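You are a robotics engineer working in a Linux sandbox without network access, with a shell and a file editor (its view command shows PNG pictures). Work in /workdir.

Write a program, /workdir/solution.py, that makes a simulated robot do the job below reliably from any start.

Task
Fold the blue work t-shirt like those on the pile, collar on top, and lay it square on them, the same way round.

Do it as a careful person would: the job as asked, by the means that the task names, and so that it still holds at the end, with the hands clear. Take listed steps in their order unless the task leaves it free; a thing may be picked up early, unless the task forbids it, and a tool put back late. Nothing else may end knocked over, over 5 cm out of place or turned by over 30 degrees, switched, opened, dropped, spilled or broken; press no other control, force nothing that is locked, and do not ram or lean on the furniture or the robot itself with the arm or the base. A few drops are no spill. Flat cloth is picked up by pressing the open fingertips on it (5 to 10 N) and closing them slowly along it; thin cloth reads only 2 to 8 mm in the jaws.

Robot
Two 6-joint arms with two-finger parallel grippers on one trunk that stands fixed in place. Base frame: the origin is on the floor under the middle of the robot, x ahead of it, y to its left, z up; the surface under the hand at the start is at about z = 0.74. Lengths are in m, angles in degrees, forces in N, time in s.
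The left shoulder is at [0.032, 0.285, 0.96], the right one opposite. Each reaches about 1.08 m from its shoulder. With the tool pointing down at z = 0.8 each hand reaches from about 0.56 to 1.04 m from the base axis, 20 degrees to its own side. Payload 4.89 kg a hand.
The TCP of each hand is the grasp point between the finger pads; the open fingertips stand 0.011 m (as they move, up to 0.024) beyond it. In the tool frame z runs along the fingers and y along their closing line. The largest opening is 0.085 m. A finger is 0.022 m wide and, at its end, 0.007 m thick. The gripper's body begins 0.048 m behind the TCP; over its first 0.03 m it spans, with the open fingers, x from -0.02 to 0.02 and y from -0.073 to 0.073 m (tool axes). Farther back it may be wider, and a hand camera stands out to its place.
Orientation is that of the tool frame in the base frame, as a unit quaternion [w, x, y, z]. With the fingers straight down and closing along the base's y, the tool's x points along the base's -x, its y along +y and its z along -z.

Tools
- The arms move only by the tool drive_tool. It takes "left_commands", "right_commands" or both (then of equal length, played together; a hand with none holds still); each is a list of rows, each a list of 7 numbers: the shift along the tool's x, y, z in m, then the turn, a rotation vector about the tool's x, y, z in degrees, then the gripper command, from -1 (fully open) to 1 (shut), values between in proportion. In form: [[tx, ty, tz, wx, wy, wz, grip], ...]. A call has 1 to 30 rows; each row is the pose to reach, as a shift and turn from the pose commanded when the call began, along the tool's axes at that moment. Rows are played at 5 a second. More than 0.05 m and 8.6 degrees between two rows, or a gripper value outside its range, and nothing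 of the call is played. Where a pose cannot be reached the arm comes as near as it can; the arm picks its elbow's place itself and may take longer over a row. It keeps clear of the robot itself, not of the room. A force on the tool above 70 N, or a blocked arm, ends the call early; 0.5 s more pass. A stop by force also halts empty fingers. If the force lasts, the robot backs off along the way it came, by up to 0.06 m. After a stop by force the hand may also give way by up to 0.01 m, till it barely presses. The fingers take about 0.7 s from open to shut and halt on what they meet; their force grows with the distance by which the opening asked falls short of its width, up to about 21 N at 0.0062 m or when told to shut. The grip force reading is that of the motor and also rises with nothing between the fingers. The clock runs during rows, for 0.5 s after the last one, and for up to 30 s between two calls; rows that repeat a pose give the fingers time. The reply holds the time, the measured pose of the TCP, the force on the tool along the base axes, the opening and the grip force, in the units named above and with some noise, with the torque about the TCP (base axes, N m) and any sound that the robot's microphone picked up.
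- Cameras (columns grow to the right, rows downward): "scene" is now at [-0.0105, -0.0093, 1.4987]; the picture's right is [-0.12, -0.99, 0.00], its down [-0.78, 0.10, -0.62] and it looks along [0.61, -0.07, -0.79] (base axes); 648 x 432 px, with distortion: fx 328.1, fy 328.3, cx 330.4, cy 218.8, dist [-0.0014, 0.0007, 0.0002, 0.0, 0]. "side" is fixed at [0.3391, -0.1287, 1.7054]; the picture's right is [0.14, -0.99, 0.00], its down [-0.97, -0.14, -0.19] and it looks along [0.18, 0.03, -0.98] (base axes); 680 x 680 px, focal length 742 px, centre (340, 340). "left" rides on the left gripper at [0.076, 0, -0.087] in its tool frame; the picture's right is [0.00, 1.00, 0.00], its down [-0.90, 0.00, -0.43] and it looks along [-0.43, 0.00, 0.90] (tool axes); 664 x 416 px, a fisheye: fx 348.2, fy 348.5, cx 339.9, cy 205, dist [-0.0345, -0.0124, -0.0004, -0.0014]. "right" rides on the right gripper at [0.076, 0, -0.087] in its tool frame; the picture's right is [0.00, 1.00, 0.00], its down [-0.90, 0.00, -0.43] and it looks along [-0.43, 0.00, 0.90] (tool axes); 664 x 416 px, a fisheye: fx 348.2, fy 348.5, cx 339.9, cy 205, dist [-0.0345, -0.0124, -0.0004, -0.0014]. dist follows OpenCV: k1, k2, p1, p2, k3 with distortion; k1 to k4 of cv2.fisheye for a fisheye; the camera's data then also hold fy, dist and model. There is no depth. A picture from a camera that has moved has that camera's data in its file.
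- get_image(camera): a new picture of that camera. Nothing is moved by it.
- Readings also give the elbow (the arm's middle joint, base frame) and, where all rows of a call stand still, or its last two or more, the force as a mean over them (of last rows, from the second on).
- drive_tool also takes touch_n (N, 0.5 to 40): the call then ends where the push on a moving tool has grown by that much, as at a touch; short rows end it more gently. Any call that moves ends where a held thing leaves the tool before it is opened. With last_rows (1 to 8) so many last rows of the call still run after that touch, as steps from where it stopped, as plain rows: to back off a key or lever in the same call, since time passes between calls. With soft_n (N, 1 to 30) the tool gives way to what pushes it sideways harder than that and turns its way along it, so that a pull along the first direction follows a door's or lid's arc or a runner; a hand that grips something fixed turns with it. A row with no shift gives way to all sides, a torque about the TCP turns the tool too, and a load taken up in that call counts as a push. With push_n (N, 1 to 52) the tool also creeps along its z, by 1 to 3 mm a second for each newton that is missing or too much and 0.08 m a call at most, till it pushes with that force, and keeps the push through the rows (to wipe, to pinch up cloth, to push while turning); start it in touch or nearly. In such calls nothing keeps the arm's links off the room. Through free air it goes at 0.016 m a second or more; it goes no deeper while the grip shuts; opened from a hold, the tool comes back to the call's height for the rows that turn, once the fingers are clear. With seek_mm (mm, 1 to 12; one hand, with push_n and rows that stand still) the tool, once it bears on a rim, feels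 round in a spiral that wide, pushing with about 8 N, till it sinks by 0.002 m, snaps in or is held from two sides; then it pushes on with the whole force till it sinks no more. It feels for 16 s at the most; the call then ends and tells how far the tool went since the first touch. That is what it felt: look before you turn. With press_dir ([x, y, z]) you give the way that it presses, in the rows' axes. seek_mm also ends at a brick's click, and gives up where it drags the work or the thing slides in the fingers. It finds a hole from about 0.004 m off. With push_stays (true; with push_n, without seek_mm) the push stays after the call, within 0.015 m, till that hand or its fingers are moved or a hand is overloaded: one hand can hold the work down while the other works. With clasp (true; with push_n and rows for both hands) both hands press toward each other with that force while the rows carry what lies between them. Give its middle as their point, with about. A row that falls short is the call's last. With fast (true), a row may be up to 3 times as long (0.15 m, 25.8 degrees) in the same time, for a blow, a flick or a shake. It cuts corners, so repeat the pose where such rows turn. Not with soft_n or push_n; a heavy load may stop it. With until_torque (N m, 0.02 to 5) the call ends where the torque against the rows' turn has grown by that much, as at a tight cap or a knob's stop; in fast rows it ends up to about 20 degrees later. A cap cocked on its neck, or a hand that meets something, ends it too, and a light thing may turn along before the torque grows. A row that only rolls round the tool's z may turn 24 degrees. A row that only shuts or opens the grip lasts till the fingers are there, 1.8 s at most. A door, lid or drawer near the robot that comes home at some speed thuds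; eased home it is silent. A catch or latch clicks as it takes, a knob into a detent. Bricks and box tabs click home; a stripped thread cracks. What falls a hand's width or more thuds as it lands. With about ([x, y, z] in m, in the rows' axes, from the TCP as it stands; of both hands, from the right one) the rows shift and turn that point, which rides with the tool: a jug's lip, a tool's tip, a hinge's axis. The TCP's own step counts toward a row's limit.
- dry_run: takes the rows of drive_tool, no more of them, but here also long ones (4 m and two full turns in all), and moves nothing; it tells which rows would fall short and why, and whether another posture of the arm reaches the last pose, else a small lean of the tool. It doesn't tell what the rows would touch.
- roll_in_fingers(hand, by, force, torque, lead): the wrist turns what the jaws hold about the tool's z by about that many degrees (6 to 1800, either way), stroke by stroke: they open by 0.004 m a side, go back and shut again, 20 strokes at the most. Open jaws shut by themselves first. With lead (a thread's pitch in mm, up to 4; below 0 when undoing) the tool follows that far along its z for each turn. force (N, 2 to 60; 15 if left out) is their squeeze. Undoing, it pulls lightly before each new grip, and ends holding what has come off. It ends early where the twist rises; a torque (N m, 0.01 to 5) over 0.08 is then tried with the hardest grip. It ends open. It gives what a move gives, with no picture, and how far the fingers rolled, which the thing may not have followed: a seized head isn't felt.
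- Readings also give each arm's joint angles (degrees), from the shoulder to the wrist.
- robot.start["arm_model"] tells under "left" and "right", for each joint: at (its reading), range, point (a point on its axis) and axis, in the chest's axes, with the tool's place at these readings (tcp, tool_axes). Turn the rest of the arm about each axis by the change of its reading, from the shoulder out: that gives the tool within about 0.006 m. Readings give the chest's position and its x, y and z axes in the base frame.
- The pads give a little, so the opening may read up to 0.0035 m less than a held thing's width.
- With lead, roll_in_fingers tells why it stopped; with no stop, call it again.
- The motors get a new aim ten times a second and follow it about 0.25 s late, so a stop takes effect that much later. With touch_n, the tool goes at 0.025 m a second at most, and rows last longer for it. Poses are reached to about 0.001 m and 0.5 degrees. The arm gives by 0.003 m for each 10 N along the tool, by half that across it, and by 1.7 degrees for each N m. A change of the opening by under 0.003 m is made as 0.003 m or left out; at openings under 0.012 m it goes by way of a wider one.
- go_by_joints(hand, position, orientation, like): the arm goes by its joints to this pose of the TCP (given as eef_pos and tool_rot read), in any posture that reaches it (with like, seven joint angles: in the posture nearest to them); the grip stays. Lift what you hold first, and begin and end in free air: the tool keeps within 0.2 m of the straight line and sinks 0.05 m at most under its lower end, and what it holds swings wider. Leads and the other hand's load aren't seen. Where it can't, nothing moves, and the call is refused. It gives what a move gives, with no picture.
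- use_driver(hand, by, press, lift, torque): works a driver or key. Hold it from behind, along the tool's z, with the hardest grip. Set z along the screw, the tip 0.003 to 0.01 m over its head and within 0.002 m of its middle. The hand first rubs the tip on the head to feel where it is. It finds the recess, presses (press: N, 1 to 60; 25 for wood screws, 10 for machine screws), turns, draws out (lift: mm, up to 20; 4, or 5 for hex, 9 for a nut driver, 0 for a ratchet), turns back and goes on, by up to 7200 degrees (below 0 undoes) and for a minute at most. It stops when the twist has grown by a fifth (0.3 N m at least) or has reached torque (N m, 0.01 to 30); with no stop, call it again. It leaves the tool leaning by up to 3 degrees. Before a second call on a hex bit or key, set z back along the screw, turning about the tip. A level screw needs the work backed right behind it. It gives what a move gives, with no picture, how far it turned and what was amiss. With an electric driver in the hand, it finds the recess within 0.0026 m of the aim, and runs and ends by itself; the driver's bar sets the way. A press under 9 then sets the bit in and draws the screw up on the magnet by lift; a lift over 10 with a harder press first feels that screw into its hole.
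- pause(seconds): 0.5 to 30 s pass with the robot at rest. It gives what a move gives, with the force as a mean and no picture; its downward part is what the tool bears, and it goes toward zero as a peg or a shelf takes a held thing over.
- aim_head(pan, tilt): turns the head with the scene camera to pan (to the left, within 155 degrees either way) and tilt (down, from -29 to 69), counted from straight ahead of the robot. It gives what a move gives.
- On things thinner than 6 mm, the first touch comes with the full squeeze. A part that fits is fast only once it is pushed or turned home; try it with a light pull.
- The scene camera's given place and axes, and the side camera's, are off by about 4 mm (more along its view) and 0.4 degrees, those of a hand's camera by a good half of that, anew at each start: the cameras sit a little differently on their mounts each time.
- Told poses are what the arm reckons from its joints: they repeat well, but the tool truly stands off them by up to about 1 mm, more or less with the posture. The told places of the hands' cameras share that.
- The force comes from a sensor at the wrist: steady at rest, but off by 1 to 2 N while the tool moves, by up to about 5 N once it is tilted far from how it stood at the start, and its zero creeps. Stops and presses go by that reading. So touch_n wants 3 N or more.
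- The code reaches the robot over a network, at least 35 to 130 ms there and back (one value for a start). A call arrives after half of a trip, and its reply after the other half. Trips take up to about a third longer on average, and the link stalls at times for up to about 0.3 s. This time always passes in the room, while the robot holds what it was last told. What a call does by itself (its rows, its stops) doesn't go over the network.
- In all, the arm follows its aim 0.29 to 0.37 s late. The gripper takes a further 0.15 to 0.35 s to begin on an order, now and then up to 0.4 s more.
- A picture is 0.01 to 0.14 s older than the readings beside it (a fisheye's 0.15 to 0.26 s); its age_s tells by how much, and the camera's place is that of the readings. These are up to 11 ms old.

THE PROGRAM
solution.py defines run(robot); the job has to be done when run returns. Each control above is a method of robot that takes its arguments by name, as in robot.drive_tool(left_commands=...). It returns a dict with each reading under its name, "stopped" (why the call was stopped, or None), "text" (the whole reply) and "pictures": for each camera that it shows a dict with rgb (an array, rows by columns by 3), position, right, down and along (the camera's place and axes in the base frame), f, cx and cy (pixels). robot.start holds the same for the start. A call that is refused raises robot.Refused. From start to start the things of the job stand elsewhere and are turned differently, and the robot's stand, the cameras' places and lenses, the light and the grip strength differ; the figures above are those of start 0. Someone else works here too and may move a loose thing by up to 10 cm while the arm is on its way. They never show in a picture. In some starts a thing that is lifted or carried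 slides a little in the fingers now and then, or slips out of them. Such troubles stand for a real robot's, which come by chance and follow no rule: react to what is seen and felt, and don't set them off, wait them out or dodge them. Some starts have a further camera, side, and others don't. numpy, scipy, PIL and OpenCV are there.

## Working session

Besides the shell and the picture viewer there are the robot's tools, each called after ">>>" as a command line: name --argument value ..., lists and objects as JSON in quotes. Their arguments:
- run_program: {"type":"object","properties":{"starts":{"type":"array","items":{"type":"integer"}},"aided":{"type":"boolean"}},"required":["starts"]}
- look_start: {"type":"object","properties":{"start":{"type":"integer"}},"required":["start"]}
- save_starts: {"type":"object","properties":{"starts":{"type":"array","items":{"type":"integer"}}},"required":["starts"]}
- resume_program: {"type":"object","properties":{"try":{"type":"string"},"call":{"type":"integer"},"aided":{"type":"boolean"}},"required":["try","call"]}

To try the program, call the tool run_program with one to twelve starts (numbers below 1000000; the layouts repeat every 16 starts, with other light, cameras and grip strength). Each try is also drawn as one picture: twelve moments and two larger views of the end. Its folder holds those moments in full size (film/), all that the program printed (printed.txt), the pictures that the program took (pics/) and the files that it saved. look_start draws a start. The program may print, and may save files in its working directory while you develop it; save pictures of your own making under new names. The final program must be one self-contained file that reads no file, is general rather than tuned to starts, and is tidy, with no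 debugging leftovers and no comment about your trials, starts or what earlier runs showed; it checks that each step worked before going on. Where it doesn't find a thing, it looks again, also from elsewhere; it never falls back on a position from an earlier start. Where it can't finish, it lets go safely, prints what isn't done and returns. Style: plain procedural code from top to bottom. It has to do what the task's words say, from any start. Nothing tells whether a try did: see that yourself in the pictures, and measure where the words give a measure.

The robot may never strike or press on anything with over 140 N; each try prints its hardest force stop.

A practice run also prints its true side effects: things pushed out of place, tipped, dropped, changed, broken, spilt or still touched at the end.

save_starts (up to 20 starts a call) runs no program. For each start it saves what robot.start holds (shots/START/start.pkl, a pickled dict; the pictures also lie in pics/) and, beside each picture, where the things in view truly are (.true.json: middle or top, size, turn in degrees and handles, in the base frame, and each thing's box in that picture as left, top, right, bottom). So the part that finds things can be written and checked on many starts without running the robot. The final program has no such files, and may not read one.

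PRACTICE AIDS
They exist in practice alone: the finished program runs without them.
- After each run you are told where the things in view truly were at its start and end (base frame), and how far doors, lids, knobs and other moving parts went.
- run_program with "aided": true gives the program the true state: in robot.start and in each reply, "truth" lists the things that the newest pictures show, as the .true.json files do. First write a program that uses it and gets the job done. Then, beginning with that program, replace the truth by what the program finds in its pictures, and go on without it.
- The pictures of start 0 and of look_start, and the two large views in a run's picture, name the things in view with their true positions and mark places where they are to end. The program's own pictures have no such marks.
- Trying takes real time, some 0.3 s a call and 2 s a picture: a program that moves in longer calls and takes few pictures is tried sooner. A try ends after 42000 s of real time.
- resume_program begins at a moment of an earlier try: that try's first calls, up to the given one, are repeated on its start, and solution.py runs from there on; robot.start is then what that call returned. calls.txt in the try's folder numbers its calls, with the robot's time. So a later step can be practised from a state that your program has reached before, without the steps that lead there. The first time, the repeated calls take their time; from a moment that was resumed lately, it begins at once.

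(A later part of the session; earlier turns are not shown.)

```bash
cd /workdir && cat dev/spread.py dev/exp.py dev/res.py
```

```text
# ---------------------------------------------------------------- opening the shirt up

AHEAD = {"left": 0.0, "right": 0.0}


def hanging(hands):
    """How far the shirt hangs below the hands; None where they have lost it."""
    top = np.mean([pose(h)[0] for h in hands], 0)
    pic = head_picture(top - UP * 0.3)
    ys = [pose(h)[0][1] for h in hands]
    y, depth = np.meshgrid(np.arange(min(ys) - 0.13, max(ys) + 0.13, 0.004), np.arange(0.0, top[2] - TABLE + 0.05, 0.004))
    sheet = np.stack([0 * y + top[0], y, top[2] - depth], -1)
    cloth, seen, tone = lookup(pic, sheet)
    sight = sheet - pic["position"]
    behind = pic["position"] + sight * (TABLE - pic["position"][2]) / np.minimum(sight[..., 2:], -0.01)
    found = blobs(cloth & ~on_pile(behind[..., :2]), 300)
    if not found or not all(holds(h) for h in hands):
        return None
    note("hanging", float(depth[found[0]].max()), print_on(found[0], seen, tone).sum(), max(ys) - min(ys))  #dbg
    return float(depth[found[0]].max())


def first_grip():
    """Take a pointed lobe of the heap."""
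    shirt, seen, _ = see_shirt(S["shirt"])
    for hand in (S["first"], OTHER[S["first"]]):
        R = leaned(hand, at(S["shirt"] - [0.08, 0], TABLE + 0.3), down(), 20)
        if R is not None:
            move({hand: [(at(S["shirt"] - [0.08, 0], TABLE + 0.3), R, 0.085)], OTHER[hand]: [park(OTHER[hand])]}, step=0.08, rest=1)
            close = shirt_in(picture(hand))
            if close[0] is not None and (close[0] & shirt).sum() > 0.6 * shirt.sum():
                shirt, seen = close[:2]
            break
    edge = outline(shirt)
    bend, blind = bends(edge), grown(~seen, 4)
    middle = box_of(edge)[0]
    tips = [k for k in np.flatnonzero(bend >= ndimage.maximum_filter1d(bend, 11, mode="wrap")) if not blind[cell_of(edge[k])]]
    tips.sort(key=lambda k: abs(wrap(bearing(edge[k] - middle) + 130)) + max(0, 60 - bend[k]))
    note("tips", [(round(bearing(edge[k] - middle)), round(bend[k])) for k in tips])  #dbg
    for k in tips:
        inward = leftward(unit(edge[(k + 6) % len(edge)] - edge[k - 6]))
        if any(np.linalg.norm(edge[k] - p) < 0.03 for p in S["tried"]):
            continue
        for hand in (S["first"], OTHER[S["first"]]):
            if grasps(hand, edge[k], bearing(inward), 90):
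                if np.linalg.norm(pose(OTHER[hand])[0] - park(OTHER[hand])[0]) > 0.05:
                    withdraw([OTHER[hand]])
                S["tried"].append(edge[k])
                return take_hold({hand: (edge[k], inward, 0.02 if bend[k] > 40 else 0)})
    S["tried"] = []
    return False


def second_grip(hand):
    """Let the shirt hang from one hand, trail its lowest tip on the bench and take that; returns the length between."""
    free, side = OTHER[hand], OUT[hand]
    x, y = max(S["bench"]["front"] + 0.14, 0.55), min(work_y(0.6), 0.22) + 0.08 * (hand == "right")
    p = pose(hand)[0]
    let_go([free])
    move({hand: [spot(hand, at(p, max(p[2], 1.0))), spot(hand, [x, y + 0.1 * side, 1.3]), spot(hand, [x, y + 0.1 * side, 1.56])],
          free: [spot(free, at(pose(free)[0], 1.05)), park(free), park(free)]}, step=0.08, rest=2)
    depth = hanging([hand])
    if depth is None:
        return None
    S["shirt"], way = np.array([x, y]), [spot(hand, [x, y - 0.03 * side, TABLE + depth + 0.04])]
    for aside, lower in ((0.3, 0.22), (0.36, 0.36)):
        move({hand: way + [spot(hand, [x, y + aside * side, TABLE + max(depth - lower, 0.15)])]}, step=0.06)
        way = []
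        cloth = lookup(head_picture([x, y, TABLE]), level(GRID, TABLE + 0.004))[0]
        found = blobs(cloth & on_bench(GRID) & (np.abs(GRID[..., 0] - x) < 0.2), 0.002 / CELL ** 2)
        if found and take_hold({free: (farthest(GRID[np.any(found, 0)], np.array([0, -side])), np.array([0, side]), ANY_TIP)}):
            S["newer"] = free
            return min(depth - 0.08, np.linalg.norm(pose("left")[0] - pose("right")[0]) + 0.15)
        withdraw([free])
    return None


def lift_and_stretch(span, yaws, drop, known=False):
    """Raise both hands before the head, the right one lower by drop, and draw them apart till the cloth between them is taut.

    Where the length between them is known, the force on them tells how far that is; else they feel for it."""
    x, y = max(S["bench"]["front"] + 0.14, 0.5), min(work_y(span), 0.3)
    z = {h: 1.4 + OUT[h] * drop / 2 for h in HANDS}
    ends = {h: spot(h, [x, y + OUT[h] * 0.42, z[h]], yaws[h]) for h in HANDS}
    starts = {h: pose(h)[0] for h in HANDS}
    goals = {h: np.array([x, y + OUT[h] * span / 2, z[h]]) for h in HANDS}
    middle = {h: spot(h, at((starts[h] + goals[h]) / 2, max(1.1, max(p[2] for p in starts.values()))),
                      yaws[h] + wrap(yaw_of(pose(h)[1]) - yaws[h]) / 2) for h in HANDS}
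    lean = {h: max((ends[h][1], spot(h, goals[h], yaws[h])[1]), key=lambda R: R[2, 2]) for h in HANDS}
    move({h: [middle[h], (goals[h], lean[h])] for h in HANDS}, step=0.07, rest=3 if known else 1)
    if not both_hold():
        return False
    if known:
        tension = (S["now"]["right_wrist_force"][1] - S["now"]["left_wrist_force"][1]) / 2
        wider = np.clip((2.6 - tension) / 50, 0, 0.04)
        move({h: [(goals[h] + [0, OUT[h] * wider / 2, 0], lean[h])] for h in HANDS}, step=0.01)
    else:
        move({h: [(ends[h][0], lean[h])] for h in HANDS}, step=0.02, touch_n=S["taut"])
    return both_hold()


def lay_start():
    return max(S["bench"]["front"] - 0.08, 0.27)


def farthest_reach(y, height, yaws):
    """How far ahead both hands can hold the cloth at these places along the bench."""
    x = S["bench"]["back"] - 0.08
    while x > 0.6 and any(leaned(h, [x, y[h], TABLE + height], down(yaws[h]), 60) is None for h in HANDS):
        x -= 0.01
    return x


def lay_end(depth):
    """Lower the lower part of the hanging shirt on the bench and trail it some way, so that its end lies open."""
    span = pose("left")[0][1] - pose("right")[0][1] - 0.015
    middle = work_y(max(span + 0.06, 0.66))
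    y = {h: middle + OUT[h] * span / 2 for h in HANDS}
    x0, end = lay_start(), max(S["bench"]["front"] + 0.09, 0.42)
    x1 = min(farthest_reach(y, 0.25, AHEAD), end + depth - 0.05)
    height = float(np.clip(1.15 * depth - 0.92 * (x1 - end), 0.07, 0.4))
    stations = np.linspace([x0, depth + 0.03], [x1, height], 4)
    move({h: [spot(h, [x, y[h], TABLE + up]) for x, up in stations] for h in HANDS}, step=0.06)
    S["shirt"] = np.array([end + 0.15, middle])


def hem_corners(shirt, seen, depth):
    """The two corners of the laid shirt's near end, if that is straight and wide enough to be the hem.

    The side below the newer hold lies open; the other may be tucked under, which will do for the left one."""
    points = GRID[shirt]
    points = points[points[:, 0] < points[:, 0].min() + 0.17]
    left, right = (farthest(points, heading(a), 0.004) for a in (135, -135))
    along, width = unit(right - left), np.linalg.norm(right - left)
    edge = (outline(shirt) - left) @ np.array([along, leftward(along)]).T
    edge = edge[(edge[:, 0] > 0.03) & (edge[:, 0] < width - 0.03) & (edge[:, 1] < 0.1)]
    if len(edge) < 10 or not 0.31 < width < 0.51 or depth < 0.46:
        return None
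    rough = np.abs(edge[:, 1] - np.polyval(np.polyfit(*edge.T, 2), edge[:, 0])).max()
    note("hem?", width, rough, np.abs(edge[:, 1]).max(), along, S["newer"], grown(~seen, 4)[cell_of(left)])  #dbg
    if rough > 0.013 or np.abs(edge[:, 1]).max() > 0.056 or abs(along[0]) > 0.34:
        return None
    if width < 0.43 and grown(~seen, 4)[cell_of(left)]:
        return right - along * min(width + 0.05, 0.43), right
    return (left, right) if width > 0.43 or (S["newer"] == "right" and depth > 0.51) else None


def next_grip(shirt, hem):
    """Take the near end of the laid shirt: both corners where it is the hem, else its tip; returns the length held."""
    tip = farthest(GRID[shirt], heading(180))
    choices = [{h: (tip, heading(0), ANY_TIP)} for h in (OTHER[S["newer"]], S["newer"])]
    if hem:
        choices.insert(0, {h: (corner, heading(-45 * OUT[h]), 0.06) for h, corner in zip(HANDS, hem)})
    topview("hem" if hem else "tip", S["dbgpic"], hem or [tip])  #dbg
    targets = next((c for c in choices if grasp_turns(c, 90)), None)
    if targets is None or not take_hold(targets):
        withdraw([h for h in HANDS if not holds(h)] or [S["newer"]])
        return None
    S["newer"] = next(iter(targets))
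    line = pose("left")[0] - pose("right")[0]
    return np.hypot(line[1], abs(line[0]) + abs(line[2])) - (0.0 if len(targets) == 2 else 0.07)


def hem_to_side(shirt):
    """With the shirt laid collar first from its hem, move the left hand to the shoulder below the right."""
    edge = outline(shirt)
    peak = farthest(edge, heading(-168), 0.002)
    shoulder = edge[(np.abs(np.linalg.norm(edge - peak, axis=1) - 0.085) + (edge[:, 1] > peak[1])).argmin()]
    topview("collar", S["dbgpic"], [peak, shoulder])  #dbg
    if shoulder[0] - peak[0] > 0.07 or not 0.07 < peak[1] - pose("right")[0][1] < 0.26:
        note("no shoulder", peak, shoulder)  #dbg
        return False
    x = max(pose("right")[0][0] - 0.13, shoulder[0] + 0.27)
    move({h: [spot(h, [x, pose(h)[0][1] - 0.01 * OUT[h], TABLE + 0.08])] for h in HANDS}, step=0.06)
    let_go(["left"])
    move({"right": [spot("right", pose("right")[0] + [-0.02, -0.1, 0.03])],
          "left": [spot("left", pose("left")[0] + [-0.06, 0, 0.08])]}, step=0.06)
    return take_hold({"left": (shoulder, leftward(unit(shoulder - peak)), 0)}, 60)


def find_side():
    """Pass the shirt from hold to hold till the right hand has a corner of the hem and the left the shoulder of that side."""
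    span = hem = None
    while time_left():
        S["lays"] += 1  #dbg
        if span is None or not both_hold():
            if not any(holds(h) for h in HANDS) and not first_grip():
                withdraw(HANDS)
                continue
            hem, span = None, second_grip("left" if holds("left") else "right")
        depth = span and lift_and_stretch(span, AHEAD, 0.0) and hanging(HANDS)
        span = None
        if not depth:
            continue
        width = pose("left")[0][1] - pose("right")[0][1]
        by_hem = hem and depth > 0.55 and 0.3 < width < 0.53
        lay_end(depth)
        shirt, seen, _ = see_shirt(S["shirt"])
        hem = hem_corners(shirt, seen, depth)
        if (by_hem or not hem and depth > 0.66 and 0.39 < width < 0.53) and both_hold() and hem_to_side(shirt):
            return
        if both_hold():
            span = next_grip(shirt, hem)
    raise Trouble("the shirt could not be opened up")


def lay_side(depth, yaws, beyond):
    """Lay the shirt that hangs by a side with its collar to the left, that side folded over on top; returns its fit.

    The right hand holds the hem so far beyond the side's fold. The shirt is trailed a little toward its
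    collar, which keeps the free corner of the hem from curling."""
    span = np.linalg.norm(fingertips("left") - fingertips("right")) - 0.002
    drop = fingertips("left")[2] - fingertips("right")[2]
    top = max(S["room"] + LENGTH, min(0.3, S["bench"]["left"] - 0.08))
    y, x0 = {"left": top - 0.03, "right": top - 0.03 - span}, lay_start()
    fold = max(x0 + S["drag"], S["bench"]["front"] + 0.03) + PATTERN[:, 0].max() + FOLDED_WIDTH / 2
    fold = min(fold, farthest_reach(y, 0.035, yaws) - beyond / 2)
    ways = {}
    for h, extra in (("left", 0.0), ("right", beyond)):
        first, last = [x0, y[h] - 0.14 * (fold - x0), depth + 0.03 + OUT[h] * drop / 2], [fold + extra - 0.012, y[h] - OUT[h] * 0.002, 0.04]
        path = [*np.linspace(first, last, 4), [fold, y[h] - OUT[h] * 0.006, max(0.7 * extra, 0.02)], [fold - extra, y[h] - OUT[h] * 0.011, 0.012]]
        ways[h] = [spot(h, np.add(p, [0, 0, TABLE + 0.012]), yaws[h]) for p in path]
        ways[h] = [(p - R[:, 2] * fingertip(0.0) - 0.012 * UP, R) for p, R in ways[h]]
    move({h: way[:4] for h, way in ways.items()}, step=0.06)
    move({h: way[4:] for h, way in ways.items()}, step=0.03)
    S["shirt"] = np.array([fold - FOLDED_WIDTH / 2, top - LENGTH / 2])
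    return np.array([fold - FOLDED_WIDTH / 2, top, -90.0])


def inspect_side(guess):
    """Let go and look at a shirt laid with its collar to the left.

    Returns its fit, the near corner of the hem, the near sleeve's tip, the far fold, whether the print shows,
    and how far its outline and its far fold are from what they should be, 1 being what will just do."""
    pics = look_along(guess, {"left": [-0.08, 0.19], "right": [-0.08, 0.78]}, 0.085)
    top, seen, tone = shirt_in(pics["left"])
    bottom = shirt_in(pics["right"])[0]
    if top is None or bottom is None:
        raise Trouble("the shirt did not come to lie open")
    fit, error = match_collar(top, seen, guess, (-0.2, 0.06))
    corner, tip = farthest(GRID[bottom], heading(guess[2] - 45), 0.004), farthest(GRID[top], heading(guess[2] - 95), 0.004)
    face_up = (print_on(top, seen, tone) & (np.linalg.norm(GRID - placed([0, 0.19], fit), axis=-1) < 0.11)).sum() > 30
    fit[2] = bearing(corner - fit[:2]) + np.degrees(np.arctan2(HALF_BODY, LENGTH))
    inward = heading(fit[2] + 90)
    far = np.concatenate([edge_scan(pics[h], placed(between([0.05, a], [0.05, b], 16), fit), inward) for h, a, b in (("left", 0.07, 0.3), ("right", 0.52, 0.65))])
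    faults = np.array([(error - 0.0025) / 0.0012, (np.linalg.norm(corner - fit[:2]) - np.hypot(HALF_BODY, LENGTH)) / 0.03,
                       np.linalg.norm(tip - placed(PATTERN[5] * [-1, 1], fit)) / 0.045, wrap(fit[2] - guess[2]) / 10,
                       np.abs((far - fit[:2]) @ inward - FOLDED_WIDTH / 2).max(initial=0) / S["far tol"]])
    faults[0] = max(faults[0], 0)
    note("far", (far[::3] - fit[:2]) @ inward)  #dbg
    note("side", fit, "guess", guess, "faults", faults, "face", face_up, error)  #dbg
    topview("rough" if np.abs(faults).max() > 1 else "front" if face_up else "flat", pics["left"], [corner, tip], [placed(both_halves(PATTERN), fit)], other=pics["right"])  #dbg
    return fit, corner, tip, far, face_up, np.abs(faults[:4]).max(), faults[4]


def spread_out():
    """Bring the shirt to lie flat, print down, collar to the left and the far side folded in.

    Lifting it by the near side and laying it again turns it over and smooths it. From where it lies flat
    with the print up, it is lifted by the line of that side's fold."""
    flap = HALF_BODY - 0.012 - FOLDED_WIDTH / 2
    while True:
        find_side()
        span, beyond = LENGTH - 0.06, flap
        yaws = {"left": np.clip(wrap(yaw_of(pose("left")[1]) - 90), -150, 90), "right": S["first yaw"]}
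        for _ in range(6):
            depth = lift_and_stretch(span, yaws, S["drop"] - beyond, True) and hanging(HANDS)
            if not depth:
                break
            fit, corner, tip, far, face_up, fault, uneven = inspect_side(lay_side(depth, yaws, beyond))
            if not face_up and not beyond and max(fault, uneven) < 1:
                return fit, corner, tip, edge_line(far, heading(fit[2]))
            if S["now"]["time_s"] > S["until"] + 60: raise Trouble("no time")  #dbg
            if fault > 2.3:
                withdraw(HANDS)
                take_hold({"left": (tip, heading(0), ANY_TIP)})
                break
            beyond = 0.0 if face_up and fault < 1 else flap
            hem = (corner, heading(fit[2] + 135), 0.04) if beyond else (placed([-FOLDED_WIDTH / 2, LENGTH], fit), -heading(fit[2]), 0)
            if not take_hold({"left": (placed([-FOLDED_WIDTH / 2 - 0.005, top_edge(FOLDED_WIDTH / 2)], fit), heading(fit[2] - 20), 0), "right": hem}, 45):
                break
            span = np.linalg.norm(fingertips("left") - fingertips("right"))
            yaws = {h: yaw_of(pose(h)[1]) for h in HANDS}




def settings():  #dbg
    S.update(lays=0, until=330, first="right", taut=4.0, drag=0.14, drop=0.1, width=0.276, length=0.37, pull=0.008, lean=45, on=-0.004, deep=0.094, bite=0.036, least=0.006, lift=0.12)  #dbg
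    S.update({"near width": 0.03, "near inset": 0.02, "near arc": 0.6, "near tip": 30, "near sweep": 0.04,  #dbg
              "hem side": 0.024, "hem width": 0.036, "hem tip": 20, "hem sweep": 0.04,  #dbg
              "last width": 0.084, "last side": 0.116, "last raised": 0.003, "last tip": 10, "last up": 0.018, "last sink": 0.005, "last short": 0.004,  #dbg
              "far tol": 0.025, "strip tol": 0.025, "packet tol": 0.03, "jut tol": 0.03,  #dbg
              "first yaw": -100.0, "draw span": 0.19})  #dbg


# ---------------------------------------------------------------- the job

def fold_and_stack():
    """One go at the whole job, from a shirt that lies anyhow on the bench."""
    stack(*inspect_strip(fold_near_side(*spread_out())))


def stack(strip, length, sides):
    S["pile"] = measure_pile(S["pile"])
    if S["home"] is None:
        S["home"] = S["pile"]
    goal = pile_in_reach(S["pile"])
    note("pile goal", goal)  #dbg
    if goal[1] > S["pile"][1]:
        slide_pile(goal, 0)
    before = top_view(PILE_TOP)[1]
    draw_out(lay_on_pile(strip[2], *fold_hem(strip, length, sides)))
    withdraw(["left"])
    inspect_stack(before)


def put_down():
    """Bring a shirt that is still held, or that lies on the pile, back to the free part of the bench."""
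    if S["stacked"] and not any(holds(h) for h in HANDS):
        withdraw(HANDS)
        for place in ([0, 0], [0.08, -0.12], [-0.08, -0.12]):
            goals = grasp_turns({"right": (placed(place, S["pile"]), heading(0))}, 90)
            if goals and not holds("right") and not hover(goals, 0.045):
                pinch(goals, 0.04, {"right": np.zeros(2)}, PILE_TOP - TABLE + 0.003)
    S["stacked"] = False
    hand = next((h for h in HANDS[::-1] if holds(h)), None)
    if hand and pose("left")[0][1] < pose("right")[0][1] + 0.12:
        withdraw(HANDS)
    elif hand:
        let_go([OTHER[hand]])
        travel({OTHER[hand]: park(OTHER[hand])})
        S["shirt"] = np.array([strip_x() + 0.05, work_y(0.6)])
        move({hand: [spot(hand, at(xy, TABLE + up)) for xy, up in ((pose(hand)[0], 0.6), (S["shirt"], 0.7), (S["shirt"], 0.12))]})
        withdraw([hand])


def return_pile():
    """Push the pile back to where it stood."""
    for _ in range(2):
        if S["home"] is not None and abs((S["home"] - S["pile"])[:2] @ leftward(heading(S["home"][2]))) > 0.025:
            withdraw(["left"])
            slide_pile(S["home"], 40)


def goes_well(step, *arguments):
    """Do a step; says what went wrong with it, if anything did."""
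    try:
        step(*arguments)
    except (Trouble, S["robot"].Refused) as trouble:
        print("Trouble:", trouble)
        note("TROUBLE", trouble)  #dbg
        return False
    return True


def find_things():
    S["shirt"] = survey()
    S["room"] = max(left_end(S["pile"]) + 0.11, left_end(pile_in_reach(S["pile"])) + 0.05)


def run(robot):
    begin(robot)
    settings()  #dbg
    if robot.start["time_s"] > 1: return resumed()  #dbg
    if not goes_well(find_things):
        print("Not done: the shirt is neither folded nor on the pile.")
        return
    note("deep", S["deep"])  #dbg
    done = goes_well(fold_and_stack)
    for _ in range(5):
        if done or not time_left():
            break
        if S["stacked"]: break  #dbg
        goes_well(put_down)
        goes_well(return_pile)
        goes_well(withdraw, HANDS)
        done = goes_well(fold_and_stack)
    if any(holds(h) for h in HANDS):
        goes_well(put_down)
    if not goes_well(return_pile):
        print("Not done: the pile may not be back in its place.")
    goes_well(withdraw, HANDS)
    watch("end", at(S["pile"], TABLE))  #dbg
    print("The shirt lies folded on the pile." if done else "Not done: the shirt does not lie neatly folded on the pile.")


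def resumed():
    S.update(pile=np.array([0.539, -0.483, -6.34]), bench={'front': 0.208, 'back': 0.994, 'left': 0.781, 'right': -0.926}, side=True)
    goes_well(lambda: stack(*inspect_strip(np.array([0.642, 0.464, -90.856]))))
    withdraw(HANDS)
    watch("end", at(S["pile"], TABLE))
```

```bash
cd /workdir && diff old/dev025/fold.py dev/fold.py | grep '^<' | head -220; cat old/dev025/exp.py | head -30; ls runs/025_start5; cat final.py
```

```text
<         return tips[h] + at(way * (opened / 2 + on), up + opened / 2 * abs(R[2, 1]) + 0.011 * abs(R[2, 0])) - R[:, 2] * fingertip(opened), R, opened
<     part = length / 2 - 0.06
<     """Lay the hem over the sleeves, so far short of the shoulders that the shirt gets as long as those on the pile; returns its fit."""
<     pull = max(fit[1] - max(left_end(S["pile"]) + 0.45, 0.45), 0.0)
<     if not any(take_hold(targets, leeway, S["hem width"], S["hem inset"], ways, 0.0, yaws) for leeway in (0, 30)):
<     span, held = np.linalg.norm(starts["left"] - starts["right"]), S["hem inset"] + S["hem width"] / 2
<     top = find_shoulders(np.array([*(fit[:2] - way * pull), fit[2]]), span) + way * top_edge(span / 2)
<     fit = np.array([*top, fit[2]])
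<     carry([({h: at(placed([OUT[h] * (span + S["pull"]) / 2, S["short"] + held + back], fit), TABLE + up) for h in HANDS},
<             {h: down(yaws[h]) for h in HANDS}, way, S["hem tip"]) for back, up in ((0.015, 0.05), (0.0, 0.022))], 0.025)
<     set_free(way, 0.03, held + 0.015, 0.004)
<     watch_hands("hem")  #dbg
<     return fit
< 
< 
< def take_fold(fit):
<     """Pinch the fold of the packet near both its ends."""
<     way = -heading(fit[2])
<     targets = {h: (placed([OUT[h] * (S["width"] / 2 - S["fold side"]), FOLDED_LENGTH], fit), way, 0) for h in HANDS}
<     if not take_hold(targets, 0, S["fold width"], S["fold inset"], {h: way for h in HANDS}, 0.002, {h: fit[2] + 90 for h in HANDS}):
<         raise Trouble("the fold could not be taken")
<     watch_hands("fold")  #dbg
< def draping(pile, span, turns):
<     """Stations that let the hanging packet down over the far edge of the pile and trail it to the near one."""
<     path = [(0.2, 0.4), (0.2, 0.33), (0.14, 0.27), (0.0, 0.16), (-0.1, 0.07), (S["jaws"], S["last up"])]
<     return [hanging_at(placed([0, along], pile), PILE_TOP + up, pile[2], span + S["pull"], turns, PILE_TOP) for along, up in path]
<             if end and end["left"][1][2, 2] < -np.cos(np.radians(S["lean"])) and route(start, draping(trial + [0, 0, 3 * (shift > 0)], 0.225, turns)):
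< def lay_on_pile(angle):
<     """Lift the packet by its fold, which lies at this bearing from its collar, and let it down on the pile with its other face up."""
<     way, hang = -heading(angle), 0.34
<     turns = {h: down(90) for h in HANDS}
<     ways = draping(S["pile"], span, turns)
<     goal, turn = np.mean(list(ways[0][0].values()), 0)[:2], wrap(S["pile"][2] - angle)
<     note("last grip", start, span, hang)  #dbg
<     rise = [hanging_at(start + way * d * hang, TABLE + up, angle, span + S["pull"], turns) for d, up in ((0.0, 0.03), (0.25, 0.65 * hang), (0.5, hang + 0.1))]
<     start = start + way * 0.5 * hang
<     carry(rise, 0.04, 2)
<     watch("lifted", at(start, 0.95))  #dbg
<     carry([hanging_at(start + (goal - start) * s, TABLE + hang + 0.1, angle + turn * s, span + S["pull"], turns) for s in np.arange(1, 7) / 7] + ways[:1], 0.04, 3)
<     watch("over", at(goal, 0.95))  #dbg
<     carry(ways[1:4], 0.025)
<     watch("half", at(S["pile"], 0.8))  #dbg
<     carry(ways[4:], 0.025)
<     set_free(-heading(S["pile"][2]), 0.035, S["last sweep"], S["last sink"], PILE_TOP)
< def stroke(start, shift):
<     """Press both fingertips of the right hand lightly on the top layer at this place on the pile and draw it along."""
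<     R = down(S["pile"][2])
<     first, last = (touching(placed(place, S["pile"]), R, 0.08, PILE_TOP - TABLE) for place in (start, start + shift))
<     travel({"right": (first + 0.08 * UP, R, 0.08)}, 0.16, 0)
<     move({"right": [(first + 0.014 * UP, R)]})
<     play(rows({"right": [(first - 0.004 * UP, R)]}, 0.002), touch_n=3.0)
<     play(rows({"right": [(at(last, pose("right")[0][2]), R)]}, 0.008), push_n=S["press"])
<     move({"right": [(last + 0.08 * UP, R)]})
< 
< 
< def draw_collar():
<     """Draw the slack out of the top layer till the collar lies over that of the shirt below."""
<     top = find_collar()
<     for _ in range(2):
<         if top[1] < COLLAR_END - 0.011:
<             stroke(top - [0, 0.03], [-top[0] / 2, COLLAR_END - top[1]])
<             top = find_collar()
<     if np.abs(top - [0, COLLAR_END]).max() > 0.02:
<         raise Trouble("the collar does not lie over that of the shirt below")
< 
< 
<     """Check that nothing juts out over the pile and that the print lies where that of the shirt below did."""


def settings():  #dbg
    S.update(lays=0, until=330, first="right", taut=4.0, drag=0.14, drop=0.1, width=0.276, length=0.37, pull=0.008, lean=45, deep=0.066, over=0.008, jaws=-0.15, short=0.07, press=3.0, neck=0.025)  #dbg
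    S.update({"near width": 0.03, "near inset": 0.02, "near arc": 0.6, "near tip": 30, "near sweep": 0.04,  #dbg
              "hem side": 0.028, "fold side": 0.028, "fold width": 0.05, "fold inset": 0.012, "hem width": 0.042, "hem inset": 0.021, "hem tip": 20, "hem sweep": 0.04,  #dbg
              "last width": 0.084, "last side": 0.116, "last raised": 0.003, "last tip": 10, "last up": 0.022, "last sweep": 0.045, "last sink": 0.0, "last short": 0.004,  #dbg
              "far tol": 0.025, "strip tol": 0.025, "packet tol": 0.03, "jut tol": 0.03,  #dbg
              "last yaw": {"left": 90, "right": 90}})  #dbg


# ---------------------------------------------------------------- the job

def fold_and_stack():
    """One go at the whole job, from a shirt that lies anyhow on the bench."""
    stack(*inspect_strip(fold_near_side(*spread_out())))


def stack(strip, length, sides):
    S["pile"] = measure_pile(S["pile"])
    if S["home"] is None:
        S["home"] = S["pile"]
    goal = pile_in_reach(S["pile"])
    note("pile goal", goal)  #dbg
    if goal[1] > S["pile"][1]:
        slide_pile(goal, 0)
    before = top_view(PILE_TOP)[1]
    take_fold(fold_hem(strip, length, sides))
    lay_on_pile(strip[2])
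    withdraw(["left"])
calls.txt
d001_strip.png
d002_pile.png
d003_left_look.png
d004_right_look.png
d005_left_hem.png
d006_right_hem.png
d007_left_fold.png
d008_right_fold.png
d009_head_lifted.png
d010_side_lifted.png
d011_head_over.png
d012_side_over.png
d013_head_half.png
d014_side_half.png
d015_left_down.png
d016_right_down.png
d017_collar.png
d018_pile.png
d019_head_end.png
d020_side_end.png
film
film.png
log.txt
p001_left.pkl
p002_right.pkl
p003_right.pkl
p004_right.pkl
p005_left.pkl
p006_right.pkl
p007_left.pkl
p008_right.pkl
p009_left.pkl
p010_right.pkl
p011_left.pkl
p012_right.pkl
p013_left.pkl
p014_right.pkl
p015_scene.pkl
p016_scene.pkl
p017_scene.pkl
p018_left.pkl
p019_right.pkl
p020_right.pkl
p021_right.pkl
p022_scene.pkl
pics
printed.txt
solution.py
import pickle,glob,sys,numpy as np
run=sys.argv[1]
for k in sys.argv[2:]:
    for g in sorted(glob.glob(f'runs/{run}_start{k}/p*.pkl'))[::-1]:
        d=pickle.load(open(g,'rb'))
        if d['piletruth']: break
    t=d['truth']; (c,y)=d['piletruth'][0]
    a=np.array([np.cos(np.radians(y)),np.sin(np.radians(y))]); l=np.array([-a[1],a[0]])
    loc=lambda p: np.round(1000*np.array([(np.array(p[:2])-c[:2])@l,(np.array(p[:2])-c[:2])@a])).astype(int).tolist()
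    C=sorted([loc(p) for p in t['corners']],key=lambda p:(p[1]>0,p[0]))
    print(k,'corners',C,'neck',loc(t['neck']),'H',*[loc(p) for p in t['own_corners'][:2]],'S',*[loc(p) for p in t['own_corners'][2:]],'c',loc(t['centre']),'top %.3f'%(t['top_z']-c[2]-0.01),t['lies_open'])
```

```bash
cd /workdir && export OMP_NUM_THREADS=1 OPENBLAS_NUM_THREADS=1 && cat zoom.py seq.py && python3 zoom.py 3 025:5:10,025:5:12,025:5:14,025:5:17,025:5:18,025:5:20,025:5:2,025:5:9,025:5:11 && ls -la v/m0.png
```

```text
import sys,glob,cv2,numpy as np
from scipy import ndimage
C=int(sys.argv[1]); W=1800//C; ims=[]
for spec in sys.argv[2:]:
    r,k,ns=spec.split(':')
    for n in ns.split(','):
      for f in sorted(glob.glob(f'runs/{r}_start{k}/d{int(n):03d}*' if n.isdigit() else f'runs/{r}_start{k}/d*{n}.png'))[-1:]:
        im=cv2.imread(f); t=np.log(cv2.GaussianBlur(im[...,::-1].astype('f4'),(0,0),1)+4); b,g=t[...,2]-t[...,1],t[...,1]-t[...,0]
        m=ndimage.binary_opening((b-0.6*g>0.08)&(b>0.11),iterations=2); l,c=ndimage.label(m)
        if c:
            ys,xs=np.nonzero(l==np.bincount(l.ravel())[1:].argmax()+1); s=max(np.ptp(xs),np.ptp(ys))*1.25; cx,cy=(xs.min()+xs.max())/2,(ys.min()+ys.max())/2
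        else: s,cx,cy=400,300,200
        im=cv2.warpAffine(im,np.array([[W/s,0,W/2-cx*W/s],[0,W/s,W/2-cy*W/s]]),(W,W),flags=cv2.INTER_CUBIC)
        im=(255*(im/255.)**0.6).astype('u1'); cv2.putText(im,f'{r} {k} '+f.split('/')[-1][:-4],(5,18),0,0.55,(0,0,255),1); ims.append(im)
while len(ims)%C: ims.append(ims[0]*0)
cv2.imwrite('v/m0.png',np.vstack([np.hstack(ims[i:i+C]) for i in range(0,len(ims),C)]))
import sys,glob,cv2,numpy as np
d='runs/'+sys.argv[1]; C=int(sys.argv[2]); ims=[]
for n in sys.argv[3:]:
    f=glob.glob(f'{d}/d{int(n):03d}*')[0]; im=cv2.imread(f)
    if 'side' in f:
        c=ndc=None
        b=im.astype(float); m=(b[...,0]>1.25*b[...,1]+5)&(b[...,0]>1.3*b[...,2])
        im=im
    im=(255*(im/255.)**0.6).astype('u1'); W=1800//C; im=cv2.resize(im,(W,W*416//664),interpolation=cv2.INTER_AREA)
    cv2.putText(im,f.split('/')[-1][:-4],(5,20),0,0.6,(0,0,255),1); ims.append(im)
while len(ims)%C: ims.append(ims[0]*0)
cv2.imwrite('v/m0.png',np.vstack([np.hstack(ims[i:i+C]) for i in range(0,len(ims),C)]))Traceback (most recent call last):
  File "/workdir/zoom.py", line 5, in <module>
    r,k,ns=spec.split(':')
    ^^^^^^
ValueError: too many values to unpack (expected 3)
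```

```bash
cd /workdir && export OMP_NUM_THREADS=1 OPENBLAS_NUM_THREADS=1 && python3 zoom.py 3 025:5:2,5,9,11,12,14,17,18,20 && ls -la v/m0.png
```

```text
-rw-r--r-- 1 agent agent 2816531 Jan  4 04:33 v/m0.png
```

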